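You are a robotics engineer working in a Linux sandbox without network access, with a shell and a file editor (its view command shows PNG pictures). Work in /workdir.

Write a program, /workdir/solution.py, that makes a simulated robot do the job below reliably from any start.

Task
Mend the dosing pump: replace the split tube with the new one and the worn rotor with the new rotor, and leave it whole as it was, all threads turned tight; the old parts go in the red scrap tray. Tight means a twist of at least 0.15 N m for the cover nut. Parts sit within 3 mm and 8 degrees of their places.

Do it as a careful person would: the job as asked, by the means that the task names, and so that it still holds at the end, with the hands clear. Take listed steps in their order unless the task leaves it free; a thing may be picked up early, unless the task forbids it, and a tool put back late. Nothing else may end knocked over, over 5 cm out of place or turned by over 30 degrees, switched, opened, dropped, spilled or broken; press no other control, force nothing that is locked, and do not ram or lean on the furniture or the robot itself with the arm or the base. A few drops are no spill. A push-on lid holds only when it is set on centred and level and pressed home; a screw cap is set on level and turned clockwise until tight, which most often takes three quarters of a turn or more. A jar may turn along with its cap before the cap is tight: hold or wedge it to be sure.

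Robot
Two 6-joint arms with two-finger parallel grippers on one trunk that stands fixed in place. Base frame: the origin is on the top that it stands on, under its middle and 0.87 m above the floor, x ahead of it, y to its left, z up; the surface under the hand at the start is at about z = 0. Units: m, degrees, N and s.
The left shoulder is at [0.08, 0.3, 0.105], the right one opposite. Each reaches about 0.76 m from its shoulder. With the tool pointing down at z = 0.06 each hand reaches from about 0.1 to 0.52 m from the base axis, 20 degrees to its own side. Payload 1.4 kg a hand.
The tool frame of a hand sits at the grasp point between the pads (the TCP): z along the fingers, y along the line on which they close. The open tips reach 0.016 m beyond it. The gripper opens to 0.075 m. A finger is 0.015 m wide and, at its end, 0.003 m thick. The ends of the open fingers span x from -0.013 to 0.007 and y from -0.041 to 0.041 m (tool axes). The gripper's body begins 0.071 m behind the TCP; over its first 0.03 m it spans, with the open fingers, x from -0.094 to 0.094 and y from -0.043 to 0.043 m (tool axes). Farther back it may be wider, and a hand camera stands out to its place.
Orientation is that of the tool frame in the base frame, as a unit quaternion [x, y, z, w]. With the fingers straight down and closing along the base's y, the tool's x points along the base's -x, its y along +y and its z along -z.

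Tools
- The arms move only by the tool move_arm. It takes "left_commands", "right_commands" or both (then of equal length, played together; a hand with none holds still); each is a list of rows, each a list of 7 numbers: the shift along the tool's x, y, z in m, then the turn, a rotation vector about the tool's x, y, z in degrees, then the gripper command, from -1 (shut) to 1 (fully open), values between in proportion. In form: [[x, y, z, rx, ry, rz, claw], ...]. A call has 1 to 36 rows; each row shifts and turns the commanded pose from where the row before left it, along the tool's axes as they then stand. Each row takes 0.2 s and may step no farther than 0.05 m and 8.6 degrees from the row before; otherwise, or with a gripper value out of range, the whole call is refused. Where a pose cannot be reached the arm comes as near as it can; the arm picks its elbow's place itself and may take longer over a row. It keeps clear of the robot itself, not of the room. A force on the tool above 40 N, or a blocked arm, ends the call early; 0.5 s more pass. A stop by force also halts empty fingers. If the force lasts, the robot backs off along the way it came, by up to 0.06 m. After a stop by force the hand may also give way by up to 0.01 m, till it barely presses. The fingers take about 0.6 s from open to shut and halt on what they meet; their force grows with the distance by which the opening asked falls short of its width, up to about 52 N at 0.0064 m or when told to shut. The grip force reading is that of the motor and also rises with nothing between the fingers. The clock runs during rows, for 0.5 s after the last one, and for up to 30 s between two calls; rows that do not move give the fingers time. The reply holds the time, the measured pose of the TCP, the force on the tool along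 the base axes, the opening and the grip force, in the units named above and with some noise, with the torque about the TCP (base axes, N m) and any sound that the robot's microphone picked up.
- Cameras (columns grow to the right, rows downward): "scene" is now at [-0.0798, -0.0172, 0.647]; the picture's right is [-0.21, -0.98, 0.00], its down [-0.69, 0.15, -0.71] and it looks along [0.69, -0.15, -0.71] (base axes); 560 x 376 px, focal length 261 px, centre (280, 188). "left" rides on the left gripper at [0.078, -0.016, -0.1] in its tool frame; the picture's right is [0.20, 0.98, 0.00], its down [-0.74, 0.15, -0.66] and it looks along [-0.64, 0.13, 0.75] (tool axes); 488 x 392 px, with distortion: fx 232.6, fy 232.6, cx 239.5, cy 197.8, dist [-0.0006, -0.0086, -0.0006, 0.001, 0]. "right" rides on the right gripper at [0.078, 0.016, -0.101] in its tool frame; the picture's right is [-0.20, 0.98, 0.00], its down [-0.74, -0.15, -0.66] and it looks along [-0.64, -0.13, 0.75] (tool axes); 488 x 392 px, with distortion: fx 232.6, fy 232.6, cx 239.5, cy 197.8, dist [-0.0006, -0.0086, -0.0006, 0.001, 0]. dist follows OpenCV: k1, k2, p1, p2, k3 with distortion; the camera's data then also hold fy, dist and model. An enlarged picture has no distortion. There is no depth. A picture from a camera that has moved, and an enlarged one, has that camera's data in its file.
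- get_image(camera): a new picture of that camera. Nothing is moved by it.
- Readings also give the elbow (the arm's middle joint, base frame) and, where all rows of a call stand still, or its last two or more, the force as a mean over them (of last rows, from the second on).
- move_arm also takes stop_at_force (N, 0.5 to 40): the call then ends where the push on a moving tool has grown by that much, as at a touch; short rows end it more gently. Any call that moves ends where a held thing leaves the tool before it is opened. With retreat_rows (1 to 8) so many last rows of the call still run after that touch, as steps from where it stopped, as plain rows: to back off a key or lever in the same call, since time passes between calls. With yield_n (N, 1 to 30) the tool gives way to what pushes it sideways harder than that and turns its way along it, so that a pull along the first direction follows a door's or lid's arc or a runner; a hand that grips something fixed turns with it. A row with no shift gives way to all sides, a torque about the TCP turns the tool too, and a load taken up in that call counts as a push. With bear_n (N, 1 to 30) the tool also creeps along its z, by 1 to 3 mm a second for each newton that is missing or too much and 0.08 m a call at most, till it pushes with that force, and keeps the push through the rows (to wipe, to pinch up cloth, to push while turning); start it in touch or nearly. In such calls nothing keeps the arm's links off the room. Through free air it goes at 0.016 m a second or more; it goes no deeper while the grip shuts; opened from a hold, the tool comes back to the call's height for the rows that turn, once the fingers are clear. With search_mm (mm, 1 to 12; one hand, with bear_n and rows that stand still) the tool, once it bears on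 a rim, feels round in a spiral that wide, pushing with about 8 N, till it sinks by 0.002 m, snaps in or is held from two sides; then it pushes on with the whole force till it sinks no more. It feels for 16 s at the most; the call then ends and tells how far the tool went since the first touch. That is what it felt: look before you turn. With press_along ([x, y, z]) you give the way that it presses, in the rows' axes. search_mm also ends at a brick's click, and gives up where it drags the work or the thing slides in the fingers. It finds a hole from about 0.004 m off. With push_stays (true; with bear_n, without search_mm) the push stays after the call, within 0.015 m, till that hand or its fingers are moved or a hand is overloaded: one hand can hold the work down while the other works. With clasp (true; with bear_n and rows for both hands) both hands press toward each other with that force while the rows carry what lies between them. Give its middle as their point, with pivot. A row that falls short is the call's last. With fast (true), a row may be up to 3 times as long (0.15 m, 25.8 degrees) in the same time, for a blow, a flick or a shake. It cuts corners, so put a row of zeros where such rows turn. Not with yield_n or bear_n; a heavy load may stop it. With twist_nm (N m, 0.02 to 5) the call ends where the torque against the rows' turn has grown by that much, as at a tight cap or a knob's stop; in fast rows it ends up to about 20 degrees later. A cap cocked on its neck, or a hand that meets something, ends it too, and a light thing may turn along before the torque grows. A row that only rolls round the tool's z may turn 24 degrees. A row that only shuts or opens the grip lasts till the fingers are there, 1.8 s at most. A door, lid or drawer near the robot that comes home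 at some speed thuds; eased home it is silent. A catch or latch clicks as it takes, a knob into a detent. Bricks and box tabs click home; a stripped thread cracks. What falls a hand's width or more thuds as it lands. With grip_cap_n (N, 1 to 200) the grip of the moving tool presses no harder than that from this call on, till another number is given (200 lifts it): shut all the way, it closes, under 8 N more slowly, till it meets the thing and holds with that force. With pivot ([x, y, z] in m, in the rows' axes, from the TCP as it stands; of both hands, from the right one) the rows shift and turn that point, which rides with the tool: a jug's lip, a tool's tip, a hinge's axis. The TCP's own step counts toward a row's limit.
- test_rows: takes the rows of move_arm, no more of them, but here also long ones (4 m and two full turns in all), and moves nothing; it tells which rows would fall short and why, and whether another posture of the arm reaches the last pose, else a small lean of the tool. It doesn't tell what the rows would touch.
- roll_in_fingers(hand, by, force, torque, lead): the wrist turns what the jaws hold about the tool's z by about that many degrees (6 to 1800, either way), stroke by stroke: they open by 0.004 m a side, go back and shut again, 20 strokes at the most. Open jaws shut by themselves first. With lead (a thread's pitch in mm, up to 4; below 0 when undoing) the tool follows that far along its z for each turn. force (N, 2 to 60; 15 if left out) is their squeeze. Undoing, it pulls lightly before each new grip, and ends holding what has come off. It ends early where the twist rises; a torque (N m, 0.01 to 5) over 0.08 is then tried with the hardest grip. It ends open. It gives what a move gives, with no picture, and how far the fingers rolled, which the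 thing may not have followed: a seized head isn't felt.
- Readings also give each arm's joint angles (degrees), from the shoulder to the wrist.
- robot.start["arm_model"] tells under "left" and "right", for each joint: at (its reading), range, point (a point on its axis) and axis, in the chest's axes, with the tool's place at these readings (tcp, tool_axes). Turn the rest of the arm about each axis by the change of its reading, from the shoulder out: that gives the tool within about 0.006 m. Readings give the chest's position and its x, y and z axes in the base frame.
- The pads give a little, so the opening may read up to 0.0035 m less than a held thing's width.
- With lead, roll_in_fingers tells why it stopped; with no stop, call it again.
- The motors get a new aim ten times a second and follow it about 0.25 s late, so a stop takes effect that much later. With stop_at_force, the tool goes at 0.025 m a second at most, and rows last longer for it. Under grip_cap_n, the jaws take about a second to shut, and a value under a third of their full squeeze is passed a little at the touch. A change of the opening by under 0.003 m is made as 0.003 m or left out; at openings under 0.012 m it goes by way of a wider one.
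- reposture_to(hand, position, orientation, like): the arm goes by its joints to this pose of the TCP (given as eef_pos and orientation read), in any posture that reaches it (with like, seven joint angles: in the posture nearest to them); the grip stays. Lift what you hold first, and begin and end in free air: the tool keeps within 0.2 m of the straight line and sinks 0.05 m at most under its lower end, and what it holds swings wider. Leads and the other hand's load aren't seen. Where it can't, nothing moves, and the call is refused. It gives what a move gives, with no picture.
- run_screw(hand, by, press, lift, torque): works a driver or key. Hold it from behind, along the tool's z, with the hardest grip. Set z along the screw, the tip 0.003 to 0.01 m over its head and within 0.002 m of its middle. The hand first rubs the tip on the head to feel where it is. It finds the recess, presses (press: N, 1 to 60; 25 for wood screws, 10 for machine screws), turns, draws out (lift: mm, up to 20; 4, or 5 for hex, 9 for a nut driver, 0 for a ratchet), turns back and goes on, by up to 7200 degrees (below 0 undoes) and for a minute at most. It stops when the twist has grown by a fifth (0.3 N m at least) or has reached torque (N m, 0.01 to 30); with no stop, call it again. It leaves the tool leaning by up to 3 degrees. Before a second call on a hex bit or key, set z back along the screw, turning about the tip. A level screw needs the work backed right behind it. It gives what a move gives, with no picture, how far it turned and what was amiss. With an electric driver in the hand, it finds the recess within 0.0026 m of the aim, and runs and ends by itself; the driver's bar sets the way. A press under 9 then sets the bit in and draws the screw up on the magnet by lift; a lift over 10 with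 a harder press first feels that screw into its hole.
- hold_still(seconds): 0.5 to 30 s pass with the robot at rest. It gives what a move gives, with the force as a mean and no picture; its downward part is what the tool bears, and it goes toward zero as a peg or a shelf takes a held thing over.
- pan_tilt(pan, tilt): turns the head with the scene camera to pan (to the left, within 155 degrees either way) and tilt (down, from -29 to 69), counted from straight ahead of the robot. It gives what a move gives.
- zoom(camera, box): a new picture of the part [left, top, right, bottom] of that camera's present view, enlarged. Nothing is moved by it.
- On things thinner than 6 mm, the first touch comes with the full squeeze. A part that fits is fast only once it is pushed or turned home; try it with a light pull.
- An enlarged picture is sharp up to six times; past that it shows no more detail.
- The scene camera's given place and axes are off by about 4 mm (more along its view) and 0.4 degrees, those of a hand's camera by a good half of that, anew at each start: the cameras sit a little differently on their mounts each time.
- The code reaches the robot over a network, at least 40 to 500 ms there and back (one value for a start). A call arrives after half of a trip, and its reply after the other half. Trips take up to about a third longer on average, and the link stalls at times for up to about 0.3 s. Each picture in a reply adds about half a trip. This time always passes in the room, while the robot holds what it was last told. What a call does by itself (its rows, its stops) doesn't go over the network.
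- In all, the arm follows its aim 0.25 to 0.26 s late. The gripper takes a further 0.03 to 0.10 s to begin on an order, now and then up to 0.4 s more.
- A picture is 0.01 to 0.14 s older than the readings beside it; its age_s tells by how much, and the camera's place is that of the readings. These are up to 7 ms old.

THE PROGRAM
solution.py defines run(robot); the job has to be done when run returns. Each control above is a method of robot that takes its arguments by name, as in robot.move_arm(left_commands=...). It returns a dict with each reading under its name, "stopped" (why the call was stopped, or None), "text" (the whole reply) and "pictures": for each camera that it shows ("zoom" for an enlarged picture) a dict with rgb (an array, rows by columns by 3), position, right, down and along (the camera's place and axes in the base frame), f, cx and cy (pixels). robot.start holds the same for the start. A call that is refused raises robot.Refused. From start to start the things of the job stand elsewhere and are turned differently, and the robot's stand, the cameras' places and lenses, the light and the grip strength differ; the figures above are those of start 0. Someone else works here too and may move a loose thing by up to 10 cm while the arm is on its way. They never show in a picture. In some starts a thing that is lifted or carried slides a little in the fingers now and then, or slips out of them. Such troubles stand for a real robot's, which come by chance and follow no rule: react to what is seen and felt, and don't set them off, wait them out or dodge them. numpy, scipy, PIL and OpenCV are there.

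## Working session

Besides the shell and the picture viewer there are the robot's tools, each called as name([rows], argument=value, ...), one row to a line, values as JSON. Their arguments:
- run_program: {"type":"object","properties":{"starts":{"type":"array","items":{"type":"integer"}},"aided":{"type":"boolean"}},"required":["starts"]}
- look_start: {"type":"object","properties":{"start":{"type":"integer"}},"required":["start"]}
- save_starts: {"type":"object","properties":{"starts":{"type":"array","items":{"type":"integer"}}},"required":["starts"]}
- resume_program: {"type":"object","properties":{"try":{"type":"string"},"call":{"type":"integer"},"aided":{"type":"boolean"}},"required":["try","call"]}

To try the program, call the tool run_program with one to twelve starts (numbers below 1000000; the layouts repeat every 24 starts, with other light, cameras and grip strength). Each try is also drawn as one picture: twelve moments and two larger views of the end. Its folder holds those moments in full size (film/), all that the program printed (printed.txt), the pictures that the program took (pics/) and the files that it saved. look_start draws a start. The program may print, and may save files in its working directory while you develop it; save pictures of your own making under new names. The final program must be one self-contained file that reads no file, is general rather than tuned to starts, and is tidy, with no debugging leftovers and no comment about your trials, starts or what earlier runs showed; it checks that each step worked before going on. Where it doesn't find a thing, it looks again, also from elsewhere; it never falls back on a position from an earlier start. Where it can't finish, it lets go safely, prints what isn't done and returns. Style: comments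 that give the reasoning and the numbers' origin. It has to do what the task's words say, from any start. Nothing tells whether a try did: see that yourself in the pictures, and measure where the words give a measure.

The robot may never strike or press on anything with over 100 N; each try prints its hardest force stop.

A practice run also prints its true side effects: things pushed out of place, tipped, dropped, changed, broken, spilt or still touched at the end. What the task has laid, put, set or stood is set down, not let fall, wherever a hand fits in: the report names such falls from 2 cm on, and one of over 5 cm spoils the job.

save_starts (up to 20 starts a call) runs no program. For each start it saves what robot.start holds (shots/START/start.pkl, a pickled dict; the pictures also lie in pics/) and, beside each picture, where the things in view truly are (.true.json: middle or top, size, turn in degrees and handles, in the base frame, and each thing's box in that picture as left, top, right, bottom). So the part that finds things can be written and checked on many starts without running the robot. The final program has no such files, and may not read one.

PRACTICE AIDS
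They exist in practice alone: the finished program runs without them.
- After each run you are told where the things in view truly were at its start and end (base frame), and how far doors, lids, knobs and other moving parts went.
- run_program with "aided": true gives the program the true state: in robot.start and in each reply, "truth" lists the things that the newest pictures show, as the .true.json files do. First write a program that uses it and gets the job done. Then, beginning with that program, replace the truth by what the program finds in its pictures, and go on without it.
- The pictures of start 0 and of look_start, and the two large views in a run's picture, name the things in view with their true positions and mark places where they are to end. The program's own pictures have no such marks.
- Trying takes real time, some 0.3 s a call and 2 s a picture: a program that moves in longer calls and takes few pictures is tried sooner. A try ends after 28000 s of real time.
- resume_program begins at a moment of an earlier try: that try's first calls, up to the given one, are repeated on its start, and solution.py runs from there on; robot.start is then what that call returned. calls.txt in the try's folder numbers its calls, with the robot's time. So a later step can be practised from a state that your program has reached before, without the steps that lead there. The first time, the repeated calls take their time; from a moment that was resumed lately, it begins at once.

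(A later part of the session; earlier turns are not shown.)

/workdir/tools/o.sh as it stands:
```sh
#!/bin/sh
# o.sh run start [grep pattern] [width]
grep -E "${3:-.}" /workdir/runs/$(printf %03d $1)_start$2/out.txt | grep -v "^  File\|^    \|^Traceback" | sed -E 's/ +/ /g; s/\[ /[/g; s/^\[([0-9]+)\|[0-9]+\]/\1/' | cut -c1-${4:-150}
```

run_program(starts=[324,325,326,327,328,329,330,331,332,333,334,335], aided=true)

```text
start 324: the program ran to its end; ended at 746 s after 577 calls; force stops 0; side effects: none; picture: runs/043_start324/film.png
truly, at the start (base frame, m): dosing pump middle [0.341, -0.055, 0.051], turned -113.0 degrees; new tube middle [0.325, 0.234, 0.021], turned -4.0 degrees; new rotor middle [0.23, 0.246, 0.016], turned 85.0 degrees; pump cover middle [0.35, -0.059, 0.069], turned -113.0 degrees; cover nut middle [0.346, -0.057, 0.1], turned -113.0 degrees; split tube middle [0.331, -0.051, 0.063], turned -113.0 degrees; worn rotor middle [0.346, -0.057, 0.058], turned -113.0 degrees; red scrap tray top [0.424, -0.285, 0.004], turned -72.0 degrees; scrap tray middle [0.424, -0.285, 0.016], turned -72.0 degrees; spares tray middle [0.349, 0.2, 0.006], turned -86.0 degrees; pump leaflet middle [0.701, -0.135, 0.133], turned -87.0 degrees
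truly, at the end (base frame, m): dosing pump middle [0.341, -0.055, 0.051], turned -113.0 degrees; new tube middle [0.332, -0.051, 0.063], turned -112.0 degrees; new rotor middle [0.346, -0.058, 0.058], turned -113.0 degrees; pump cover middle [0.35, -0.059, 0.069], turned -112.0 degrees; cover nut middle [0.347, -0.058, 0.1], turned 24.0 degrees; split tube middle [0.412, -0.291, 0.021], turned 26.0 degrees; worn rotor middle [0.484, -0.265, 0.016], turned 116.0 degrees; red scrap tray top [0.424, -0.285, 0.004], turned -72.0 degrees; scrap tray middle [0.424, -0.285, 0.016], turned -72.0 degrees; spares tray middle [0.349, 0.2, 0.006], turned -86.0 degrees
The pump is mended, and the old parts are in the scrap tray.

start 325: the program ran to its end; ended at 932 s after 717 calls; force stops 0; side effects: none; picture: runs/043_start325/film.png
truly, at the start (base frame, m): dosing pump middle [0.398, -0.053, 0.051], turned -94.0 degrees; new tube middle [0.389, 0.175, 0.021], turned 113.0 degrees; new rotor middle [0.386, 0.292, 0.016], turned 158.0 degrees; pump cover middle [0.409, -0.054, 0.069], turned -94.0 degrees; cover nut middle [0.404, -0.054, 0.1], turned -94.0 degrees; split tube middle [0.388, -0.053, 0.063], turned -94.0 degrees; worn rotor middle [0.404, -0.054, 0.058], turned -94.0 degrees; red scrap tray top [0.433, -0.286, 0.004], turned -93.0 degrees; scrap tray middle [0.433, -0.286, 0.016], turned -93.0 degrees; spares tray middle [0.344, 0.215, 0.006], turned -94.0 degrees; pump leaflet middle [0.696, -0.006, 0.133], turned -100.0 degrees
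truly, at the end (base frame, m): dosing pump middle [0.399, -0.053, 0.051], turned -94.0 degrees; new tube middle [0.389, -0.053, 0.063], turned -94.0 degrees; new rotor middle [0.405, -0.054, 0.058], turned 86.0 degrees; pump cover middle [0.409, -0.054, 0.069], turned -94.0 degrees; cover nut middle [0.405, -0.054, 0.1], turned 154.0 degrees; split tube middle [0.404, -0.288, 0.021], turned 72.0 degrees; worn rotor middle [0.496, -0.288, 0.016], turned 83.0 degrees; red scrap tray top [0.433, -0.286, 0.004], turned -93.0 degrees; scrap tray middle [0.433, -0.286, 0.016], turned -93.0 degrees; spares tray middle [0.344, 0.215, 0.006], turned -94.0 degrees
The pump is mended, and the old parts are in the scrap tray.

start 326: the program ran to its end; ended at 889 s after 646 calls; force stops 0; side effects: none; picture: runs/043_start326/film.png
truly, at the start (base frame, m): dosing pump middle [0.283, 0.02, 0.051], turned -85.0 degrees; new tube middle [0.457, 0.213, 0.021], turned -88.0 degrees; new rotor middle [0.306, 0.237, 0.016], turned 116.0 degrees; pump cover middle [0.293, 0.021, 0.069], turned -85.0 degrees; cover nut middle [0.289, 0.02, 0.1], turned -85.0 degrees; split tube middle [0.272, 0.019, 0.063], turned -85.0 degrees; worn rotor middle [0.289, 0.02, 0.058], turned -85.0 degrees; red scrap tray top [0.387, -0.277, 0.004], turned -94.0 degrees; scrap tray middle [0.387, -0.277, 0.016], turned -94.0 degrees; spares tray middle [0.423, 0.26, 0.006], turned -86.0 degrees; pump leaflet middle [0.74, -0.047, 0.133], turned -87.0 degrees
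truly, at the end (base frame, m): dosing pump middle [0.282, 0.02, 0.051], turned -85.0 degrees; new tube middle [0.272, 0.019, 0.063], turned -85.0 degrees; new rotor middle [0.288, 0.02, 0.058], turned 95.0 degrees; pump cover middle [0.293, 0.02, 0.069], turned -85.0 degrees; cover nut middle [0.288, 0.021, 0.1], turned -165.0 degrees; split tube middle [0.419, -0.284, 0.021], turned -89.0 degrees; worn rotor middle [0.33, -0.273, 0.014], turned 99.0 degrees; red scrap tray top [0.387, -0.277, 0.004], turned -94.0 degrees; scrap tray middle [0.387, -0.277, 0.016], turned -94.0 degrees; spares tray middle [0.423, 0.26, 0.006], turned -86.0 degrees
The pump is mended, and the old parts are in the scrap tray.

start 327: the program ran to its end; ended at 934 s after 622 calls; force stops 0; side effects: none; picture: runs/043_start327/film.png
truly, at the start (base frame, m): dosing pump middle [0.338, -0.042, 0.051], turned -86.0 degrees; new tube middle [0.417, 0.171, 0.021], turned -104.0 degrees; new rotor middle [0.304, 0.262, 0.016], turned -139.0 degrees; pump cover middle [0.348, -0.041, 0.069], turned -86.0 degrees; cover nut middle [0.344, -0.041, 0.1], turned -86.0 degrees; split tube middle [0.327, -0.042, 0.063], turned -86.0 degrees; worn rotor middle [0.344, -0.041, 0.058], turned -86.0 degrees; red scrap tray top [0.366, -0.257, 0.004], turned -93.0 degrees; scrap tray middle [0.366, -0.257, 0.016], turned -93.0 degrees; spares tray middle [0.413, 0.218, 0.006], turned -93.0 degrees; pump leaflet middle [0.73, -0.068, 0.133], turned -100.0 degrees
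truly, at the end (base frame, m): dosing pump middle [0.337, -0.041, 0.051], turned -87.0 degrees; new tube middle [0.327, -0.041, 0.063], turned -87.0 degrees; new rotor middle [0.343, -0.04, 0.058], turned 93.0 degrees; pump cover middle [0.348, -0.04, 0.069], turned -86.0 degrees; cover nut middle [0.343, -0.041, 0.1], turned 76.0 degrees; split tube middle [0.336, -0.257, 0.021], turned 77.0 degrees; worn rotor middle [0.429, -0.258, 0.014], turned 90.0 degrees; red scrap tray top [0.366, -0.257, 0.004], turned -93.0 degrees; scrap tray middle [0.366, -0.257, 0.016], turned -93.0 degrees; spares tray middle [0.413, 0.218, 0.006], turned -93.0 degrees
The pump is mended, and the old parts are in the scrap tray.

start 328: the program ran to its end; ended at 934 s after 697 calls; force stops 0; side effects: pump tube old was dropped, not set down; picture: runs/043_start328/film.png
truly, at the start (base frame, m): dosing pump middle [0.329, 0.01, 0.051], turned -113.0 degrees; new tube middle [0.403, 0.332, 0.021], turned 103.0 degrees; new rotor middle [0.287, 0.237, 0.016], turned 77.0 degrees; pump cover middle [0.338, 0.006, 0.069], turned -113.0 degrees; cover nut middle [0.334, 0.008, 0.1], turned -113.0 degrees; split tube middle [0.319, 0.014, 0.063], turned -113.0 degrees; worn rotor middle [0.334, 0.008, 0.058], turned -113.0 degrees; red scrap tray top [0.378, -0.255, 0.004], turned -95.0 degrees; spares tray middle [0.369, 0.273, 0.006], turned -88.0 degrees; scrap tray middle [0.378, -0.255, 0.016], turned -95.0 degrees; pump leaflet middle [0.751, 0.143, 0.133], turned -93.0 degrees
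truly, at the end (base frame, m): dosing pump middle [0.329, 0.01, 0.051], turned -113.0 degrees; new tube middle [0.32, 0.014, 0.063], turned -113.0 degrees; new rotor middle [0.335, 0.007, 0.058], turned 67.0 degrees; pump cover middle [0.339, 0.006, 0.069], turned -113.0 degrees; cover nut middle [0.334, 0.007, 0.1], turned 89.0 degrees; split tube middle [0.348, -0.255, 0.021], turned 95.0 degrees; worn rotor middle [0.439, -0.26, 0.016], turned 92.0 degrees; red scrap tray top [0.378, -0.255, 0.004], turned -95.0 degrees; spares tray middle [0.369, 0.273, 0.006], turned -88.0 degrees; scrap tray middle [0.378, -0.255, 0.016], turned -95.0 degrees
The pump is mended, and the old parts are in the scrap tray.

start 329: the program ran to its end; ended at 2342 s after 606 calls; force stops 0; side effects: none; picture: runs/043_start329/film.png
truly, at the start (base frame, m): dosing pump middle [0.277, -0.007, 0.051], turned -108.0 degrees; new tube middle [0.389, 0.222, 0.021], turned -172.0 degrees; new rotor middle [0.296, 0.238, 0.016], turned 129.0 degrees; pump cover middle [0.287, -0.01, 0.069], turned -108.0 degrees; cover nut middle [0.282, -0.009, 0.1], turned -108.0 degrees; split tube middle [0.267, -0.004, 0.063], turned -108.0 degrees; worn rotor middle [0.282, -0.009, 0.058], turned -108.0 degrees; red scrap tray top [0.417, -0.249, 0.004], turned -81.0 degrees; spares tray middle [0.352, 0.27, 0.006], turned -92.0 degrees; scrap tray middle [0.417, -0.249, 0.016], turned -81.0 degrees; pump leaflet middle [0.759, 0.133, 0.133], turned -95.0 degrees
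truly, at the end (base frame, m): dosing pump middle [0.277, -0.007, 0.051], turned -108.0 degrees; new tube middle [0.354, 0.106, 0.01], turned 47.0 degrees; new rotor middle [0.296, 0.238, 0.016], turned 129.0 degrees; pump cover middle [0.446, -0.083, 0.023], turned -108.0 degrees; cover nut middle [0.256, -0.198, 0.009], turned -90.0 degrees; split tube middle [0.384, -0.253, 0.021], turned 110.0 degrees; worn rotor middle [0.477, -0.238, 0.016], turned 110.0 degrees; red scrap tray top [0.416, -0.249, 0.004], turned -81.0 degrees; spares tray middle [0.352, 0.27, 0.006], turned -92.0 degrees; scrap tray middle [0.416, -0.249, 0.016], turned -81.0 degrees
Stopped: it went wrong again and again. Not done: fit the new tube, fit the new rotor, put the cover on, put the nut on, tighten the nut.

start 330: the program ran to its end; ended at 1299 s after 547 calls; force stops 0; side effects: none; picture: runs/043_start330/film.png
truly, at the start (base frame, m): dosing pump middle [0.207, -0.069, 0.051], turned -134.0 degrees; new tube middle [0.389, 0.286, 0.021], turned 78.0 degrees; new rotor middle [0.439, 0.152, 0.016], turned -45.0 degrees; pump cover middle [0.215, -0.077, 0.069], turned -134.0 degrees; cover nut middle [0.211, -0.074, 0.1], turned -134.0 degrees; split tube middle [0.2, -0.062, 0.063], turned -134.0 degrees; worn rotor middle [0.211, -0.074, 0.058], turned -134.0 degrees; red scrap tray top [0.466, -0.182, 0.004], turned -78.0 degrees; spares tray middle [0.388, 0.205, 0.006], turned -93.0 degrees; scrap tray middle [0.466, -0.182, 0.016], turned -78.0 degrees; pump leaflet middle [0.734, -0.069, 0.133], turned -90.0 degrees
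truly, at the end (base frame, m): dosing pump middle [0.207, -0.069, 0.051], turned -134.0 degrees; new tube middle [0.2, -0.063, 0.063], turned -134.0 degrees; new rotor middle [0.211, -0.074, 0.058], turned -134.0 degrees; pump cover middle [0.215, -0.077, 0.069], turned -134.0 degrees; cover nut middle [0.143, -0.313, 0.014], turned -132.0 degrees; split tube middle [0.434, -0.191, 0.021], turned 89.0 degrees; worn rotor middle [0.523, -0.174, 0.016], turned 89.0 degrees; red scrap tray top [0.466, -0.182, 0.004], turned -78.0 degrees; spares tray middle [0.388, 0.205, 0.006], turned -93.0 degrees; scrap tray middle [0.466, -0.182, 0.016], turned -78.0 degrees
Stopped: the cover nut is out of reach. Not done: put the nut on, tighten the nut.

start 331: the program ran to its end; ended at 1013 s after 644 calls; force stops 0; side effects: none; picture: runs/043_start331/film.png
truly, at the start (base frame, m): dosing pump middle [0.261, 0.004, 0.051], turned -77.0 degrees; new tube middle [0.465, 0.261, 0.021], turned 70.0 degrees; new rotor middle [0.361, 0.268, 0.016], turned -106.0 degrees; pump cover middle [0.272, 0.006, 0.069], turned -77.0 degrees; cover nut middle [0.267, 0.005, 0.1], turned -77.0 degrees; split tube middle [0.251, 0.002, 0.063], turned -77.0 degrees; worn rotor middle [0.267, 0.005, 0.058], turned -77.0 degrees; red scrap tray top [0.427, -0.225, 0.004], turned -89.0 degrees; spares tray middle [0.447, 0.266, 0.006], turned -86.0 degrees; scrap tray middle [0.427, -0.225, 0.016], turned -89.0 degrees; pump leaflet middle [0.74, 0.131, 0.133], turned -90.0 degrees
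truly, at the end (base frame, m): dosing pump middle [0.261, 0.004, 0.051], turned -76.0 degrees; new tube middle [0.252, 0.002, 0.063], turned -76.0 degrees; new rotor middle [0.267, 0.006, 0.058], turned 103.0 degrees; pump cover middle [0.272, 0.007, 0.069], turned -76.0 degrees; cover nut middle [0.267, 0.006, 0.1], turned 174.0 degrees; split tube middle [0.396, -0.228, 0.021], turned 104.0 degrees; worn rotor middle [0.488, -0.227, 0.016], turned 105.0 degrees; red scrap tray top [0.427, -0.225, 0.004], turned -89.0 degrees; scrap tray middle [0.427, -0.225, 0.016], turned -89.0 degrees; spares tray middle [0.447, 0.266, 0.006], turned -86.0 degrees
The pump is mended, and the old parts are in the scrap tray.

start 332: the program ran to its end; ended at 4014 s after 976 calls; force stops 0; side effects: none; picture: runs/043_start332/film.png
truly, at the start (base frame, m): dosing pump middle [0.412, -0.061, 0.051], turned -96.0 degrees; new tube middle [0.343, 0.244, 0.021], turned 3.0 degrees; new rotor middle [0.261, 0.202, 0.016], turned -136.0 degrees; pump cover middle [0.423, -0.063, 0.069], turned -96.0 degrees; cover nut middle [0.418, -0.062, 0.1], turned -96.0 degrees; split tube middle [0.402, -0.06, 0.063], turned -96.0 degrees; worn rotor middle [0.418, -0.062, 0.058], turned -96.0 degrees; red scrap tray top [0.355, -0.26, 0.004], turned -83.0 degrees; scrap tray middle [0.355, -0.26, 0.016], turned -83.0 degrees; spares tray middle [0.361, 0.206, 0.006], turned -85.0 degrees; pump leaflet middle [0.69, 0.052, 0.133], turned -99.0 degrees
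truly, at the end (base frame, m): dosing pump middle [0.413, -0.061, 0.051], turned -96.0 degrees; new tube middle [0.403, -0.06, 0.063], turned -95.0 degrees; new rotor middle [0.419, -0.062, 0.058], turned -96.0 degrees; pump cover middle [0.305, -0.084, 0.047], turned -92.0 degrees; cover nut middle [0.53, -0.187, 0.009], turned -24.0 degrees; split tube middle [0.327, -0.268, 0.021], turned 92.0 degrees; worn rotor middle [0.417, -0.252, 0.016], turned 91.0 degrees; red scrap tray top [0.355, -0.26, 0.004], turned -83.0 degrees; scrap tray middle [0.355, -0.26, 0.016], turned -83.0 degrees; spares tray middle [0.361, 0.206, 0.006], turned -85.0 degrees
Stopped: it went wrong again and again. Not done: put the cover on, put the nut on, tighten the nut.

start 333: the program ran to its end; ended at 686 s after 277 calls; force stops 0; side effects: pump rotor old was dropped, not set down; picture: runs/043_start333/film.png
truly, at the start (base frame, m): dosing pump middle [0.304, -0.005, 0.051], turned -104.0 degrees; new tube middle [0.461, 0.247, 0.021], turned -3.0 degrees; new rotor middle [0.343, 0.225, 0.016], turned -161.0 degrees; pump cover middle [0.314, -0.007, 0.069], turned -104.0 degrees; cover nut middle [0.309, -0.006, 0.1], turned -104.0 degrees; split tube middle [0.294, -0.002, 0.063], turned -104.0 degrees; worn rotor middle [0.309, -0.006, 0.058], turned -104.0 degrees; red scrap tray top [0.431, -0.245, 0.004], turned -96.0 degrees; spares tray middle [0.419, 0.267, 0.006], turned -89.0 degrees; scrap tray middle [0.431, -0.245, 0.016], turned -96.0 degrees; pump leaflet middle [0.761, 0.107, 0.133], turned -75.0 degrees
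truly, at the end (base frame, m): dosing pump middle [0.304, -0.005, 0.051], turned -104.0 degrees; new tube middle [0.461, 0.247, 0.021], turned -3.0 degrees; new rotor middle [0.343, 0.225, 0.016], turned -161.0 degrees; pump cover middle [0.467, -0.082, 0.023], turned -105.0 degrees; cover nut middle [0.269, -0.188, 0.009], turned 107.0 degrees; split tube middle [0.294, -0.002, 0.063], turned -104.0 degrees; worn rotor middle [0.402, -0.044, 0.01], turned 177.0 degrees; red scrap tray top [0.431, -0.245, 0.004], turned -96.0 degrees; spares tray middle [0.419, 0.267, 0.006], turned -89.0 degrees; scrap tray middle [0.431, -0.245, 0.016], turned -96.0 degrees
Stopped: the worn rotor is out of reach. Not done: scrap the worn rotor, scrap the split tube, fit the new tube, fit the new rotor, put the cover on, put the nut on, tighten the nut.

start 334: the program ran to its end; ended at 862 s after 584 calls; force stops 0; side effects: none; picture: runs/043_start334/film.png
truly, at the start (base frame, m): dosing pump middle [0.303, -0.005, 0.051], turned -122.0 degrees; new tube middle [0.485, 0.319, 0.021], turned -123.0 degrees; new rotor middle [0.335, 0.308, 0.016], turned -95.0 degrees; pump cover middle [0.312, -0.01, 0.069], turned -122.0 degrees; cover nut middle [0.309, -0.008, 0.1], turned -122.0 degrees; split tube middle [0.295, 0.001, 0.063], turned -122.0 degrees; worn rotor middle [0.309, -0.008, 0.058], turned -122.0 degrees; red scrap tray top [0.367, -0.239, 0.004], turned -84.0 degrees; spares tray middle [0.454, 0.265, 0.006], turned -90.0 degrees; scrap tray middle [0.367, -0.239, 0.016], turned -84.0 degrees; pump leaflet middle [0.721, 0.128, 0.133], turned -93.0 degrees
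truly, at the end (base frame, m): dosing pump middle [0.304, -0.005, 0.051], turned -122.0 degrees; new tube middle [0.295, 0.001, 0.063], turned -122.0 degrees; new rotor middle [0.308, -0.007, 0.058], turned -122.0 degrees; pump cover middle [0.312, -0.01, 0.069], turned -123.0 degrees; cover nut middle [0.309, -0.008, 0.1], turned 136.0 degrees; split tube middle [0.336, -0.246, 0.021], turned 94.0 degrees; worn rotor middle [0.429, -0.235, 0.016], turned 97.0 degrees; red scrap tray top [0.367, -0.239, 0.004], turned -84.0 degrees; scrap tray middle [0.367, -0.239, 0.016], turned -84.0 degrees; spares tray middle [0.454, 0.265, 0.006], turned -90.0 degrees
The pump is mended, and the old parts are in the scrap tray.

start 335: the program ran to its end; ended at 889 s after 599 calls; force stops 0; side effects: none; picture: runs/043_start335/film.png
truly, at the start (base frame, m): dosing pump middle [0.261, -0.013, 0.051], turned -117.0 degrees; new tube middle [0.463, 0.315, 0.021], turned 86.0 degrees; new rotor middle [0.421, 0.234, 0.016], turned -180.0 degrees; pump cover middle [0.271, -0.018, 0.069], turned -117.0 degrees; cover nut middle [0.267, -0.016, 0.1], turned -117.0 degrees; split tube middle [0.252, -0.008, 0.063], turned -117.0 degrees; worn rotor middle [0.267, -0.016, 0.058], turned -117.0 degrees; red scrap tray top [0.378, -0.242, 0.004], turned -75.0 degrees; spares tray middle [0.416, 0.272, 0.006], turned -92.0 degrees; scrap tray middle [0.378, -0.242, 0.016], turned -75.0 degrees; pump leaflet middle [0.758, -0.089, 0.133], turned -84.0 degrees
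truly, at the end (base frame, m): dosing pump middle [0.261, -0.012, 0.051], turned -118.0 degrees; new tube middle [0.252, -0.007, 0.063], turned -118.0 degrees; new rotor middle [0.266, -0.015, 0.058], turned 62.0 degrees; pump cover middle [0.271, -0.017, 0.069], turned -118.0 degrees; cover nut middle [0.266, -0.015, 0.1], turned 71.0 degrees; split tube middle [0.348, -0.249, 0.021], turned 108.0 degrees; worn rotor middle [0.435, -0.226, 0.016], turned 108.0 degrees; red scrap tray top [0.378, -0.242, 0.004], turned -75.0 degrees; spares tray middle [0.416, 0.272, 0.006], turned -92.0 degrees; scrap tray middle [0.378, -0.242, 0.016], turned -75.0 degrees
The pump is mended, and the old parts are in the scrap tray.
```

```bash
cd /workdir; grep -c INJECT runs/043*/out.txt | sed 's/.*start//; s/\/out.txt//' | tr '\n' ' '; echo; for s in 329 330 332 333; do echo == $s; tools/o.sh 43 $s "INJECT|LOST|MISSED|plan|CRASH|real|search" 190 | tail -n +2 | awk '/INJECT/{b=""} {b=b"\n"$0} END{print b}' | head -14; done
```

```text
324:2 325:3 326:4 327:5 328:4 329:2 330:3 331:4 332:4 333:3 334:3 335:3 
== 329

375 INJECT new tube 13 15
380 LOST new tube ([0.354, 0.106, 0.01], 47.0, 163)
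380 MISSED new tube check_load < carry < lower_in < insert < move < put_in ([0.354, 0.106, 0.01], 47.0, 163)
385 #47 search new tube 0.48 [6] 0.67 ([0.367, 0.105, 0.026], -132, 15) ([0.354, 0.106, 0.01], 47.0, 163)
385 #48 search new tube 0.47 [36] 0.28 ([0.243, -0.001, 0.09], -109, 4) ([0.354, 0.106, 0.01], 47.0, 163)
385 #49 search new tube 0.43 [34] 0.27 ([0.224, -0.008, 0.118], -19, 8) ([0.354, 0.106, 0.01], 47.0, 163)
385 #50 search new tube 0.42 [29] 0.32 ([0.366, 0.115, 0.02], -144, 0) ([0.354, 0.106, 0.01], 47.0, 163)
385 #51 search new tube 0.42 [27] 0.34 ([0.284, 0.033, 0.019], 162, 16) ([0.354, 0.106, 0.01], 47.0, 163)
385 #52 search new tube 0.41 [16] 0.19 ([0.265, -0.042, 0.02], -108, 0) ([0.354, 0.106, 0.01], 47.0, 163)
385 #53 search new tube 0.39 [36] 0.2 ([0.304, 0.032, 0.02], -106, 0) ([0.354, 0.106, 0.01], 47.0, 163)
385 #54 search new tube 0.38 [17] 0.31 ([0.313, 0.098, 0.02], -18, 16) ([0.354, 0.106, 0.01], 47.0, 163)
564 #56 search new tube 0.45 [36] 0.31 ([0.294, -0.097, 0.112], 71, 6) ([0.354, 0.106, 0.01], 47.0, 163)
564 #57 search new tube 0.44 [35] 0.09 ([0.369, 0.1, 0.02], 174, 0) ([0.354, 0.106, 0.01], 47.0, 163)
== 330

720 INJECT cover nut 24 29
728 LOST cover nut ([0.143, -0.313, 0.014], -132.0, 90)
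728 MISSED cover nut check_load < carry < lower_in < start_thread < <lambda> < move ([0.143, -0.313, 0.014], -132.0, 90)
734 #93 search cover nut 0.55 [1, 18, 18, 1] 0.66 ([0.16, -0.017, 0.063], 47, 105) ([0.143, -0.313, 0.014], -132.0, 90)
734 #94 search cover nut 0.54 [1, 18, 18, 1] 0.49 ([0.186, -0.008, 0.018], 49, 94) ([0.143, -0.313, 0.014], -132.0, 90)
734 #95 search cover nut 0.53 [1, 18, 18, 1] 0.49 ([0.164, -0.033, 0.018], 44, 97) ([0.143, -0.313, 0.014], -132.0, 90)
734 #96 search cover nut 0.52 [1, 18, 17, 1] 0.4 ([0.245, -0.08, 0.015], 104, 96) ([0.143, -0.313, 0.014], -132.0, 90)
734 #97 search cover nut 0.49 [1, 18, 18, 1] 0.38 ([0.12, -0.104, 0.017], 136, 97) ([0.143, -0.313, 0.014], -132.0, 90)
734 #98 search cover nut 0.48 [1, 18, 18, 1] 0.34 ([0.134, -0.06, 0.017], 133, 93) ([0.143, -0.313, 0.014], -132.0, 90)
734 #99 search cover nut 0.47 [1, 18, 18, 1] 0.62 ([0.151, -0.079, 0.022], 136, 99) ([0.143, -0.313, 0.014], -132.0, 90)
734 #100 search cover nut 0.47 [1, 18, 18, 1] 0.37 ([0.12, -0.104, 0.017], 136, 97) ([0.143, -0.313, 0.014], -132.0, 90)
868 #102 search cover nut 0.61 [1, 18, 18, 1] 0.34 ([0.286, -0.105, 0.021], 43, 97) ([0.143, -0.313, 0.014], -132.0, 90)
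868 #103 search cover nut 0.6 [1, 18, 18, 1] 0.4 ([0.237, -0.152, 0.018], 47, 97) ([0.143, -0.313, 0.014], -132.0, 90)
== 332

765 INJECT pump cover 4 9
768 LOST pump cover ([0.305, -0.084, 0.047], -92.0, 40)
768 MISSED pump cover check_load < carry < lower_in < insert < move < put_in ([0.305, -0.084, 0.047], -92.0, 40)
774 #95 search pump cover 0.84 [36] 0.55 ([0.312, -0.088, 0.025], -93, 0) ([0.305, -0.084, 0.047], -92.0, 40)
774 #96 search pump cover 0.75 [36] 0.45 ([0.395, -0.06, 0.08], 89, 5) ([0.305, -0.084, 0.047], -92.0, 40)
774 #97 search pump cover 0.68 [36] 0.51 ([0.357, -0.056, 0.12], 84, 1) ([0.305, -0.084, 0.047], -92.0, 40)
774 #98 search pump cover 0.61 [36] 0.52 ([0.306, -0.082, 0.031], -20, 8) ([0.305, -0.084, 0.047], -92.0, 40)
774 #99 search pump cover 0.54 [36] 0.57 ([0.307, -0.088, 0.031], -93, 1) ([0.305, -0.084, 0.047], -92.0, 40)
774 #100 search pump cover 0.38 [35] 0.34 ([0.445, -0.117, 0.024], 85, 0) ([0.305, -0.084, 0.047], -92.0, 40)
774 #101 search pump cover 0.38 [33] 0.4 ([0.344, -0.029, 0.024], 84, 0) ([0.305, -0.084, 0.047], -92.0, 40)
774 #102 search pump cover 0.37 [36] 0.36 ([0.417, -0.034, 0.113], 76, 5) ([0.305, -0.084, 0.047], -92.0, 40)
925 #104 search pump cover 0.72 [29] 0.36 ([0.298, -0.084, 0.025], 175, 0) ([0.305, -0.084, 0.047], -92.0, 40)
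925 #105 search pump cover 0.4 [36] 0.43 ([0.363, -0.138, 0.024], 7, 0) ([0.305, -0.084, 0.047], -92.0, 40)
== 333

384 INJECT worn rotor 3 13
387 LOST worn rotor ([0.402, -0.044, 0.01], 177.0, 90)
387 MISSED worn rotor check_load < carry < set_down < <lambda> < move < scrap ([0.402, -0.044, 0.01], 177.0, 90)
393 #44 search worn rotor 0.72 [15, 18, 18, 15] 0.31 ([0.483, -0.091, 0.014], 48, 0) ([0.402, -0.044, 0.01], 177.0, 90)
393 #45 search worn rotor 0.48 [14, 18, 18, 14] 0.46 ([0.364, -0.041, 0.012], 76, 90) ([0.402, -0.044, 0.01], 177.0, 90)
393 #46 search worn rotor 0.42 [9, 10, 6, 8] 0.32 ([0.483, -0.091, 0.014], 48, 0) ([0.402, -0.044, 0.01], 177.0, 90)
393 #47 search worn rotor 0.42 [14, 12, 12, 15] 0.67 ([0.404, -0.055, 0.013], -7, 89) ([0.402, -0.044, 0.01], 177.0, 90)
393 #48 search worn rotor 0.4 [18, 18, 18, 18] 0.51 ([0.258, -0.054, 0.086], 165, 92) ([0.402, -0.044, 0.01], 177.0, 90)
393 #49 search worn rotor 0.35 [7, 5, 5, 6] 0.4 ([0.345, -0.176, 0.014], 174, 0) ([0.402, -0.044, 0.01], 177.0, 90)
393 #50 search worn rotor 0.3 [9, 10, 7, 8] 0.67 ([0.392, -0.054, 0.014], -8, 87) ([0.402, -0.044, 0.01], 177.0, 90)
393 #51 search worn rotor 0.27 [10, 3, 1, 7] 0.55 ([0.314, -0.201, 0.016], 79, 167) ([0.402, -0.044, 0.01], 177.0, 90)
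578 #52 search worn rotor 0.38 [8, 10, 11, 8] 0.41 ([0.516, -0.193, 0.012], -89, 93) ([0.402, -0.044, 0.01], 177.0, 90)
578 #53 search worn rotor 0.36 [8, 9, 10, 9] 0.33 ([0.342, -0.178, 0.007], -138, 93) ([0.402, -0.044, 0.01], 177.0, 90)
```

```bash
cd /workdir; tools/final.sh; cp solution.py old/final_d.py; diff old/final_c.py solution.py; sed -n 1,160p solution.py
```

```text
1598 lines []
864a865
> BETWEEN_ARMS = np.array([0.25, 0.0])  # both hands reach here with little lean
1459a1461,1472
>     def stopover(self, thing, ways, aims, leans):
>         """A plan to set a thing down where it can be taken anew for an aim: close by, or else between the arms."""
>         start, attitude = self.where(thing), self.attitude(thing)
>         onward = self.grasps(thing, attitude, aims[:24], leans)
>         steep = [] if self.holder(thing) else self.grasps(thing, start, [start], LEANS + STEEP_LEANS)
>         for near in (moved(start, thing.middle), BETWEEN_ARMS):
>             stops = [stop for stop in self.free_spots(thing, near, attitude) if self.plan(thing, onward, [stop])]
>             plan = self.plan(thing, ways, stops) or self.plan(thing, steep, stops)
>             if plan:
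>                 return plan
>         return None
> 
1462c1475
<         for _ in range(3):
---
>         for _ in range(5):
1466,1473c1479,1480
<             if aims and not direct:
<                 # The wrist can't turn that far or the arm can't reach: set it down between and take it anew.
<                 onward = self.grasps(thing, self.attitude(thing), aims[:24], leans)
<                 stops = self.free_spots(thing, moved(start, thing.middle), self.attitude(thing))
<                 stops = [stop for stop in stops if self.plan(thing, onward, [stop])]
<                 plan = self.plan(thing, ways, stops)
<                 if not plan and not arm:
<                     plan = self.plan(thing, self.grasps(thing, start, [start], LEANS + STEEP_LEANS), stops)
---
>             if aims and not direct:  # the wrist can't turn that far, or the arm can't reach
>                 plan = self.stopover(thing, ways, aims, leans)
"""Mend the dosing pump: nut and cover off, worn rotor and split tube into the scrap tray, new tube and
rotor in, cover on, nut tight.

The arms' readings are off by millimetres and degrees, while the parts fit with about 1 mm of play.
So everything is measured against the things themselves: each has a model of a few convex solids,
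whose outline is fitted to enlarged pictures. The head finds things on the bench; the camera on the
working hand then sees the pump and the part in the fingers in one view, and the last millimetres go
by feel. Each step is checked by the grip's width, the arm's give or a new look, and what went wrong
is found again and taken anew.
"""

from collections import namedtuple
from contextlib import suppress
from itertools import groupby, product, takewhile

import cv2
import numpy as np
from scipy.ndimage import gaussian_filter1d
from scipy.spatial import ConvexHull
from scipy.spatial.transform import Rotation

MM = 0.001
UP = np.array([0.0, 0.0, 1.0])


# ----------------------------------------------------------------------------------------------
# Poses are 4 x 4 matrices, lengths are metres, angles are degrees.
# ----------------------------------------------------------------------------------------------

def pose(rotation=np.eye(3), position=(0, 0, 0)):
    out = np.eye(4)
    out[:3, :3] = rotation
    out[:3, 3] = position
    return out


def shift(x=0.0, y=0.0, z=0.0):
    return pose(position=(x, y, z))


def turn(axis, degrees):
    return pose(Rotation.from_euler(axis, degrees, degrees=True).as_matrix())


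def inverse(a):
    return pose(a[:3, :3].T, -a[:3, :3].T @ a[:3, 3])


def rigid(a):
    """The same pose without the rounding errors that would grow from one look to the next."""
    return pose(Rotation.from_matrix(a[:3, :3]).as_matrix(), a[:3, 3])


def moved(a, points):
    return np.asarray(points) @ a[:3, :3].T + a[:3, 3]


def unit(v):
    return v / np.maximum(np.linalg.norm(v, axis=-1, keepdims=True), 1e-12)


def wrap(degrees, period=360.0):
    return (degrees + period / 2) % period - period / 2


def heading(v):
    return float(np.degrees(np.arctan2(v[1], v[0])))


def tilt(a):
    return float(np.degrees(np.arccos(np.clip(a[2, 2], -1, 1))))


def apart(a, b):
    """Distance and angle between two poses."""
    angle = Rotation.from_matrix(a[:3, :3].T @ b[:3, :3]).magnitude()
    return float(np.linalg.norm(a[:3, 3] - b[:3, 3])), float(np.degrees(angle))


def straight(start, end, step, swing):
    """Evenly spaced poses that lead from start to end, by no more than step and swing at a time."""
    distance, angle = apart(start, end)
    count = int(max(distance / step, angle / swing)) + 1
    spin = Rotation.from_matrix(end[:3, :3] @ start[:3, :3].T).as_rotvec()
    return [pose(Rotation.from_rotvec(spin * k).as_matrix() @ start[:3, :3], start[:3, 3] + (end - start)[:3, 3] * k)
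            for k in np.arange(1, count + 1) / count]


# ----------------------------------------------------------------------------------------------
# Shapes. A thing is a list of convex solids, each of one paint, given in millimetres.
# ----------------------------------------------------------------------------------------------

class Solid:
    def __init__(self, paint, points):
        self.paint = paint
        self.points = np.asarray(points, float) * MM
        planes = ConvexHull(self.points).equations
        self.planes = planes[np.unique(planes.round(6), axis=0, return_index=True)[1]]
        self.centre = self.points.mean(0)
        self.radius = np.linalg.norm(self.points - self.centre, axis=1).max()

    def entry(self, eye, rays):
        """Which unit rays from the eye enter the solid, and how far along."""
        to = self.centre - eye
        near = np.flatnonzero(to @ to - (rays @ to) ** 2 < self.radius ** 2)
        slope = rays[near] @ self.planes[:, :3].T
        at = -(self.planes[:, :3] @ eye + self.planes[:, 3]) / np.where(slope == 0, 1e-12, slope)
        enter = np.where(slope < 0, at, -np.inf).max(1)
        leave = np.where(slope >= 0, at, np.inf).min(1)
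        hit = (enter < leave) & (enter > 0)
        return near[hit], enter[hit]

    def gap(self, points):
        """How far points lie outside the solid, at least; below zero inside it."""
        return (points @ self.planes[:, :3].T + self.planes[:, 3]).max(1)


def block(paint, x, y, z):
    return Solid(paint, list(product(x, y, z)))


def slab(paint, x, y, z, corner, bevel, arc=5):
    """A block with its upright edges rounded by corner and the rest by bevel."""
    points = []
    for quarter, (sx, sy) in enumerate(((1, 1), (0, 1), (0, 0), (1, 0))):
        middle = np.array([x[sx] - (2 * sx - 1) * corner, y[sy] - (2 * sy - 1) * corner])
        for a, b in product(np.radians(90 * quarter + np.linspace(0, 90, arc)), np.radians((0, 30, 60, 90))):
            px, py = middle + (corner - bevel * (1 - np.cos(b))) * np.array([np.cos(a), np.sin(a)])
            points += [(px, py, z[0] + bevel * (1 - np.sin(b))), (px, py, z[1] - bevel * (1 - np.sin(b)))]
    return Solid(paint, np.unique(np.round(points, 6), axis=0))


def disc(paint, x, y, radius, z, bevel=0.0):
    return slab(paint, (x - radius, x + radius), (y - radius, y + radius), z, radius, bevel, arc=9)


def pipe(paint, path, radii):
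    """Round pieces along a level path, with one radius for each of its points."""
    path = np.asarray(path, float)
    across = unit(np.cross(np.gradient(path, axis=0), UP))
    a = np.radians(np.arange(0, 360, 20))[:, None]
    rings = [p + r * (np.cos(a) * side + np.sin(a) * UP) for p, side, r in zip(path, across, radii)]
    return [Solid(paint, np.vstack(pair)) for pair in zip(rings, rings[1:])]


def horseshoe(radius, end, step):
    """A half circle on the side of +y with two straight legs down to y = end."""
    bend = [(radius * np.cos(a), radius * np.sin(a)) for a in np.radians(np.arange(0, 181, step))]
    return [(radius, end), *bend, (-radius, end)]


def placed(solids, at):
    return [Solid(s.paint, moved(at, s.points) / MM) for s in solids]


def corners(solids):
    return np.vstack([s.points for s in solids])


# ----------------------------------------------------------------------------------------------
```

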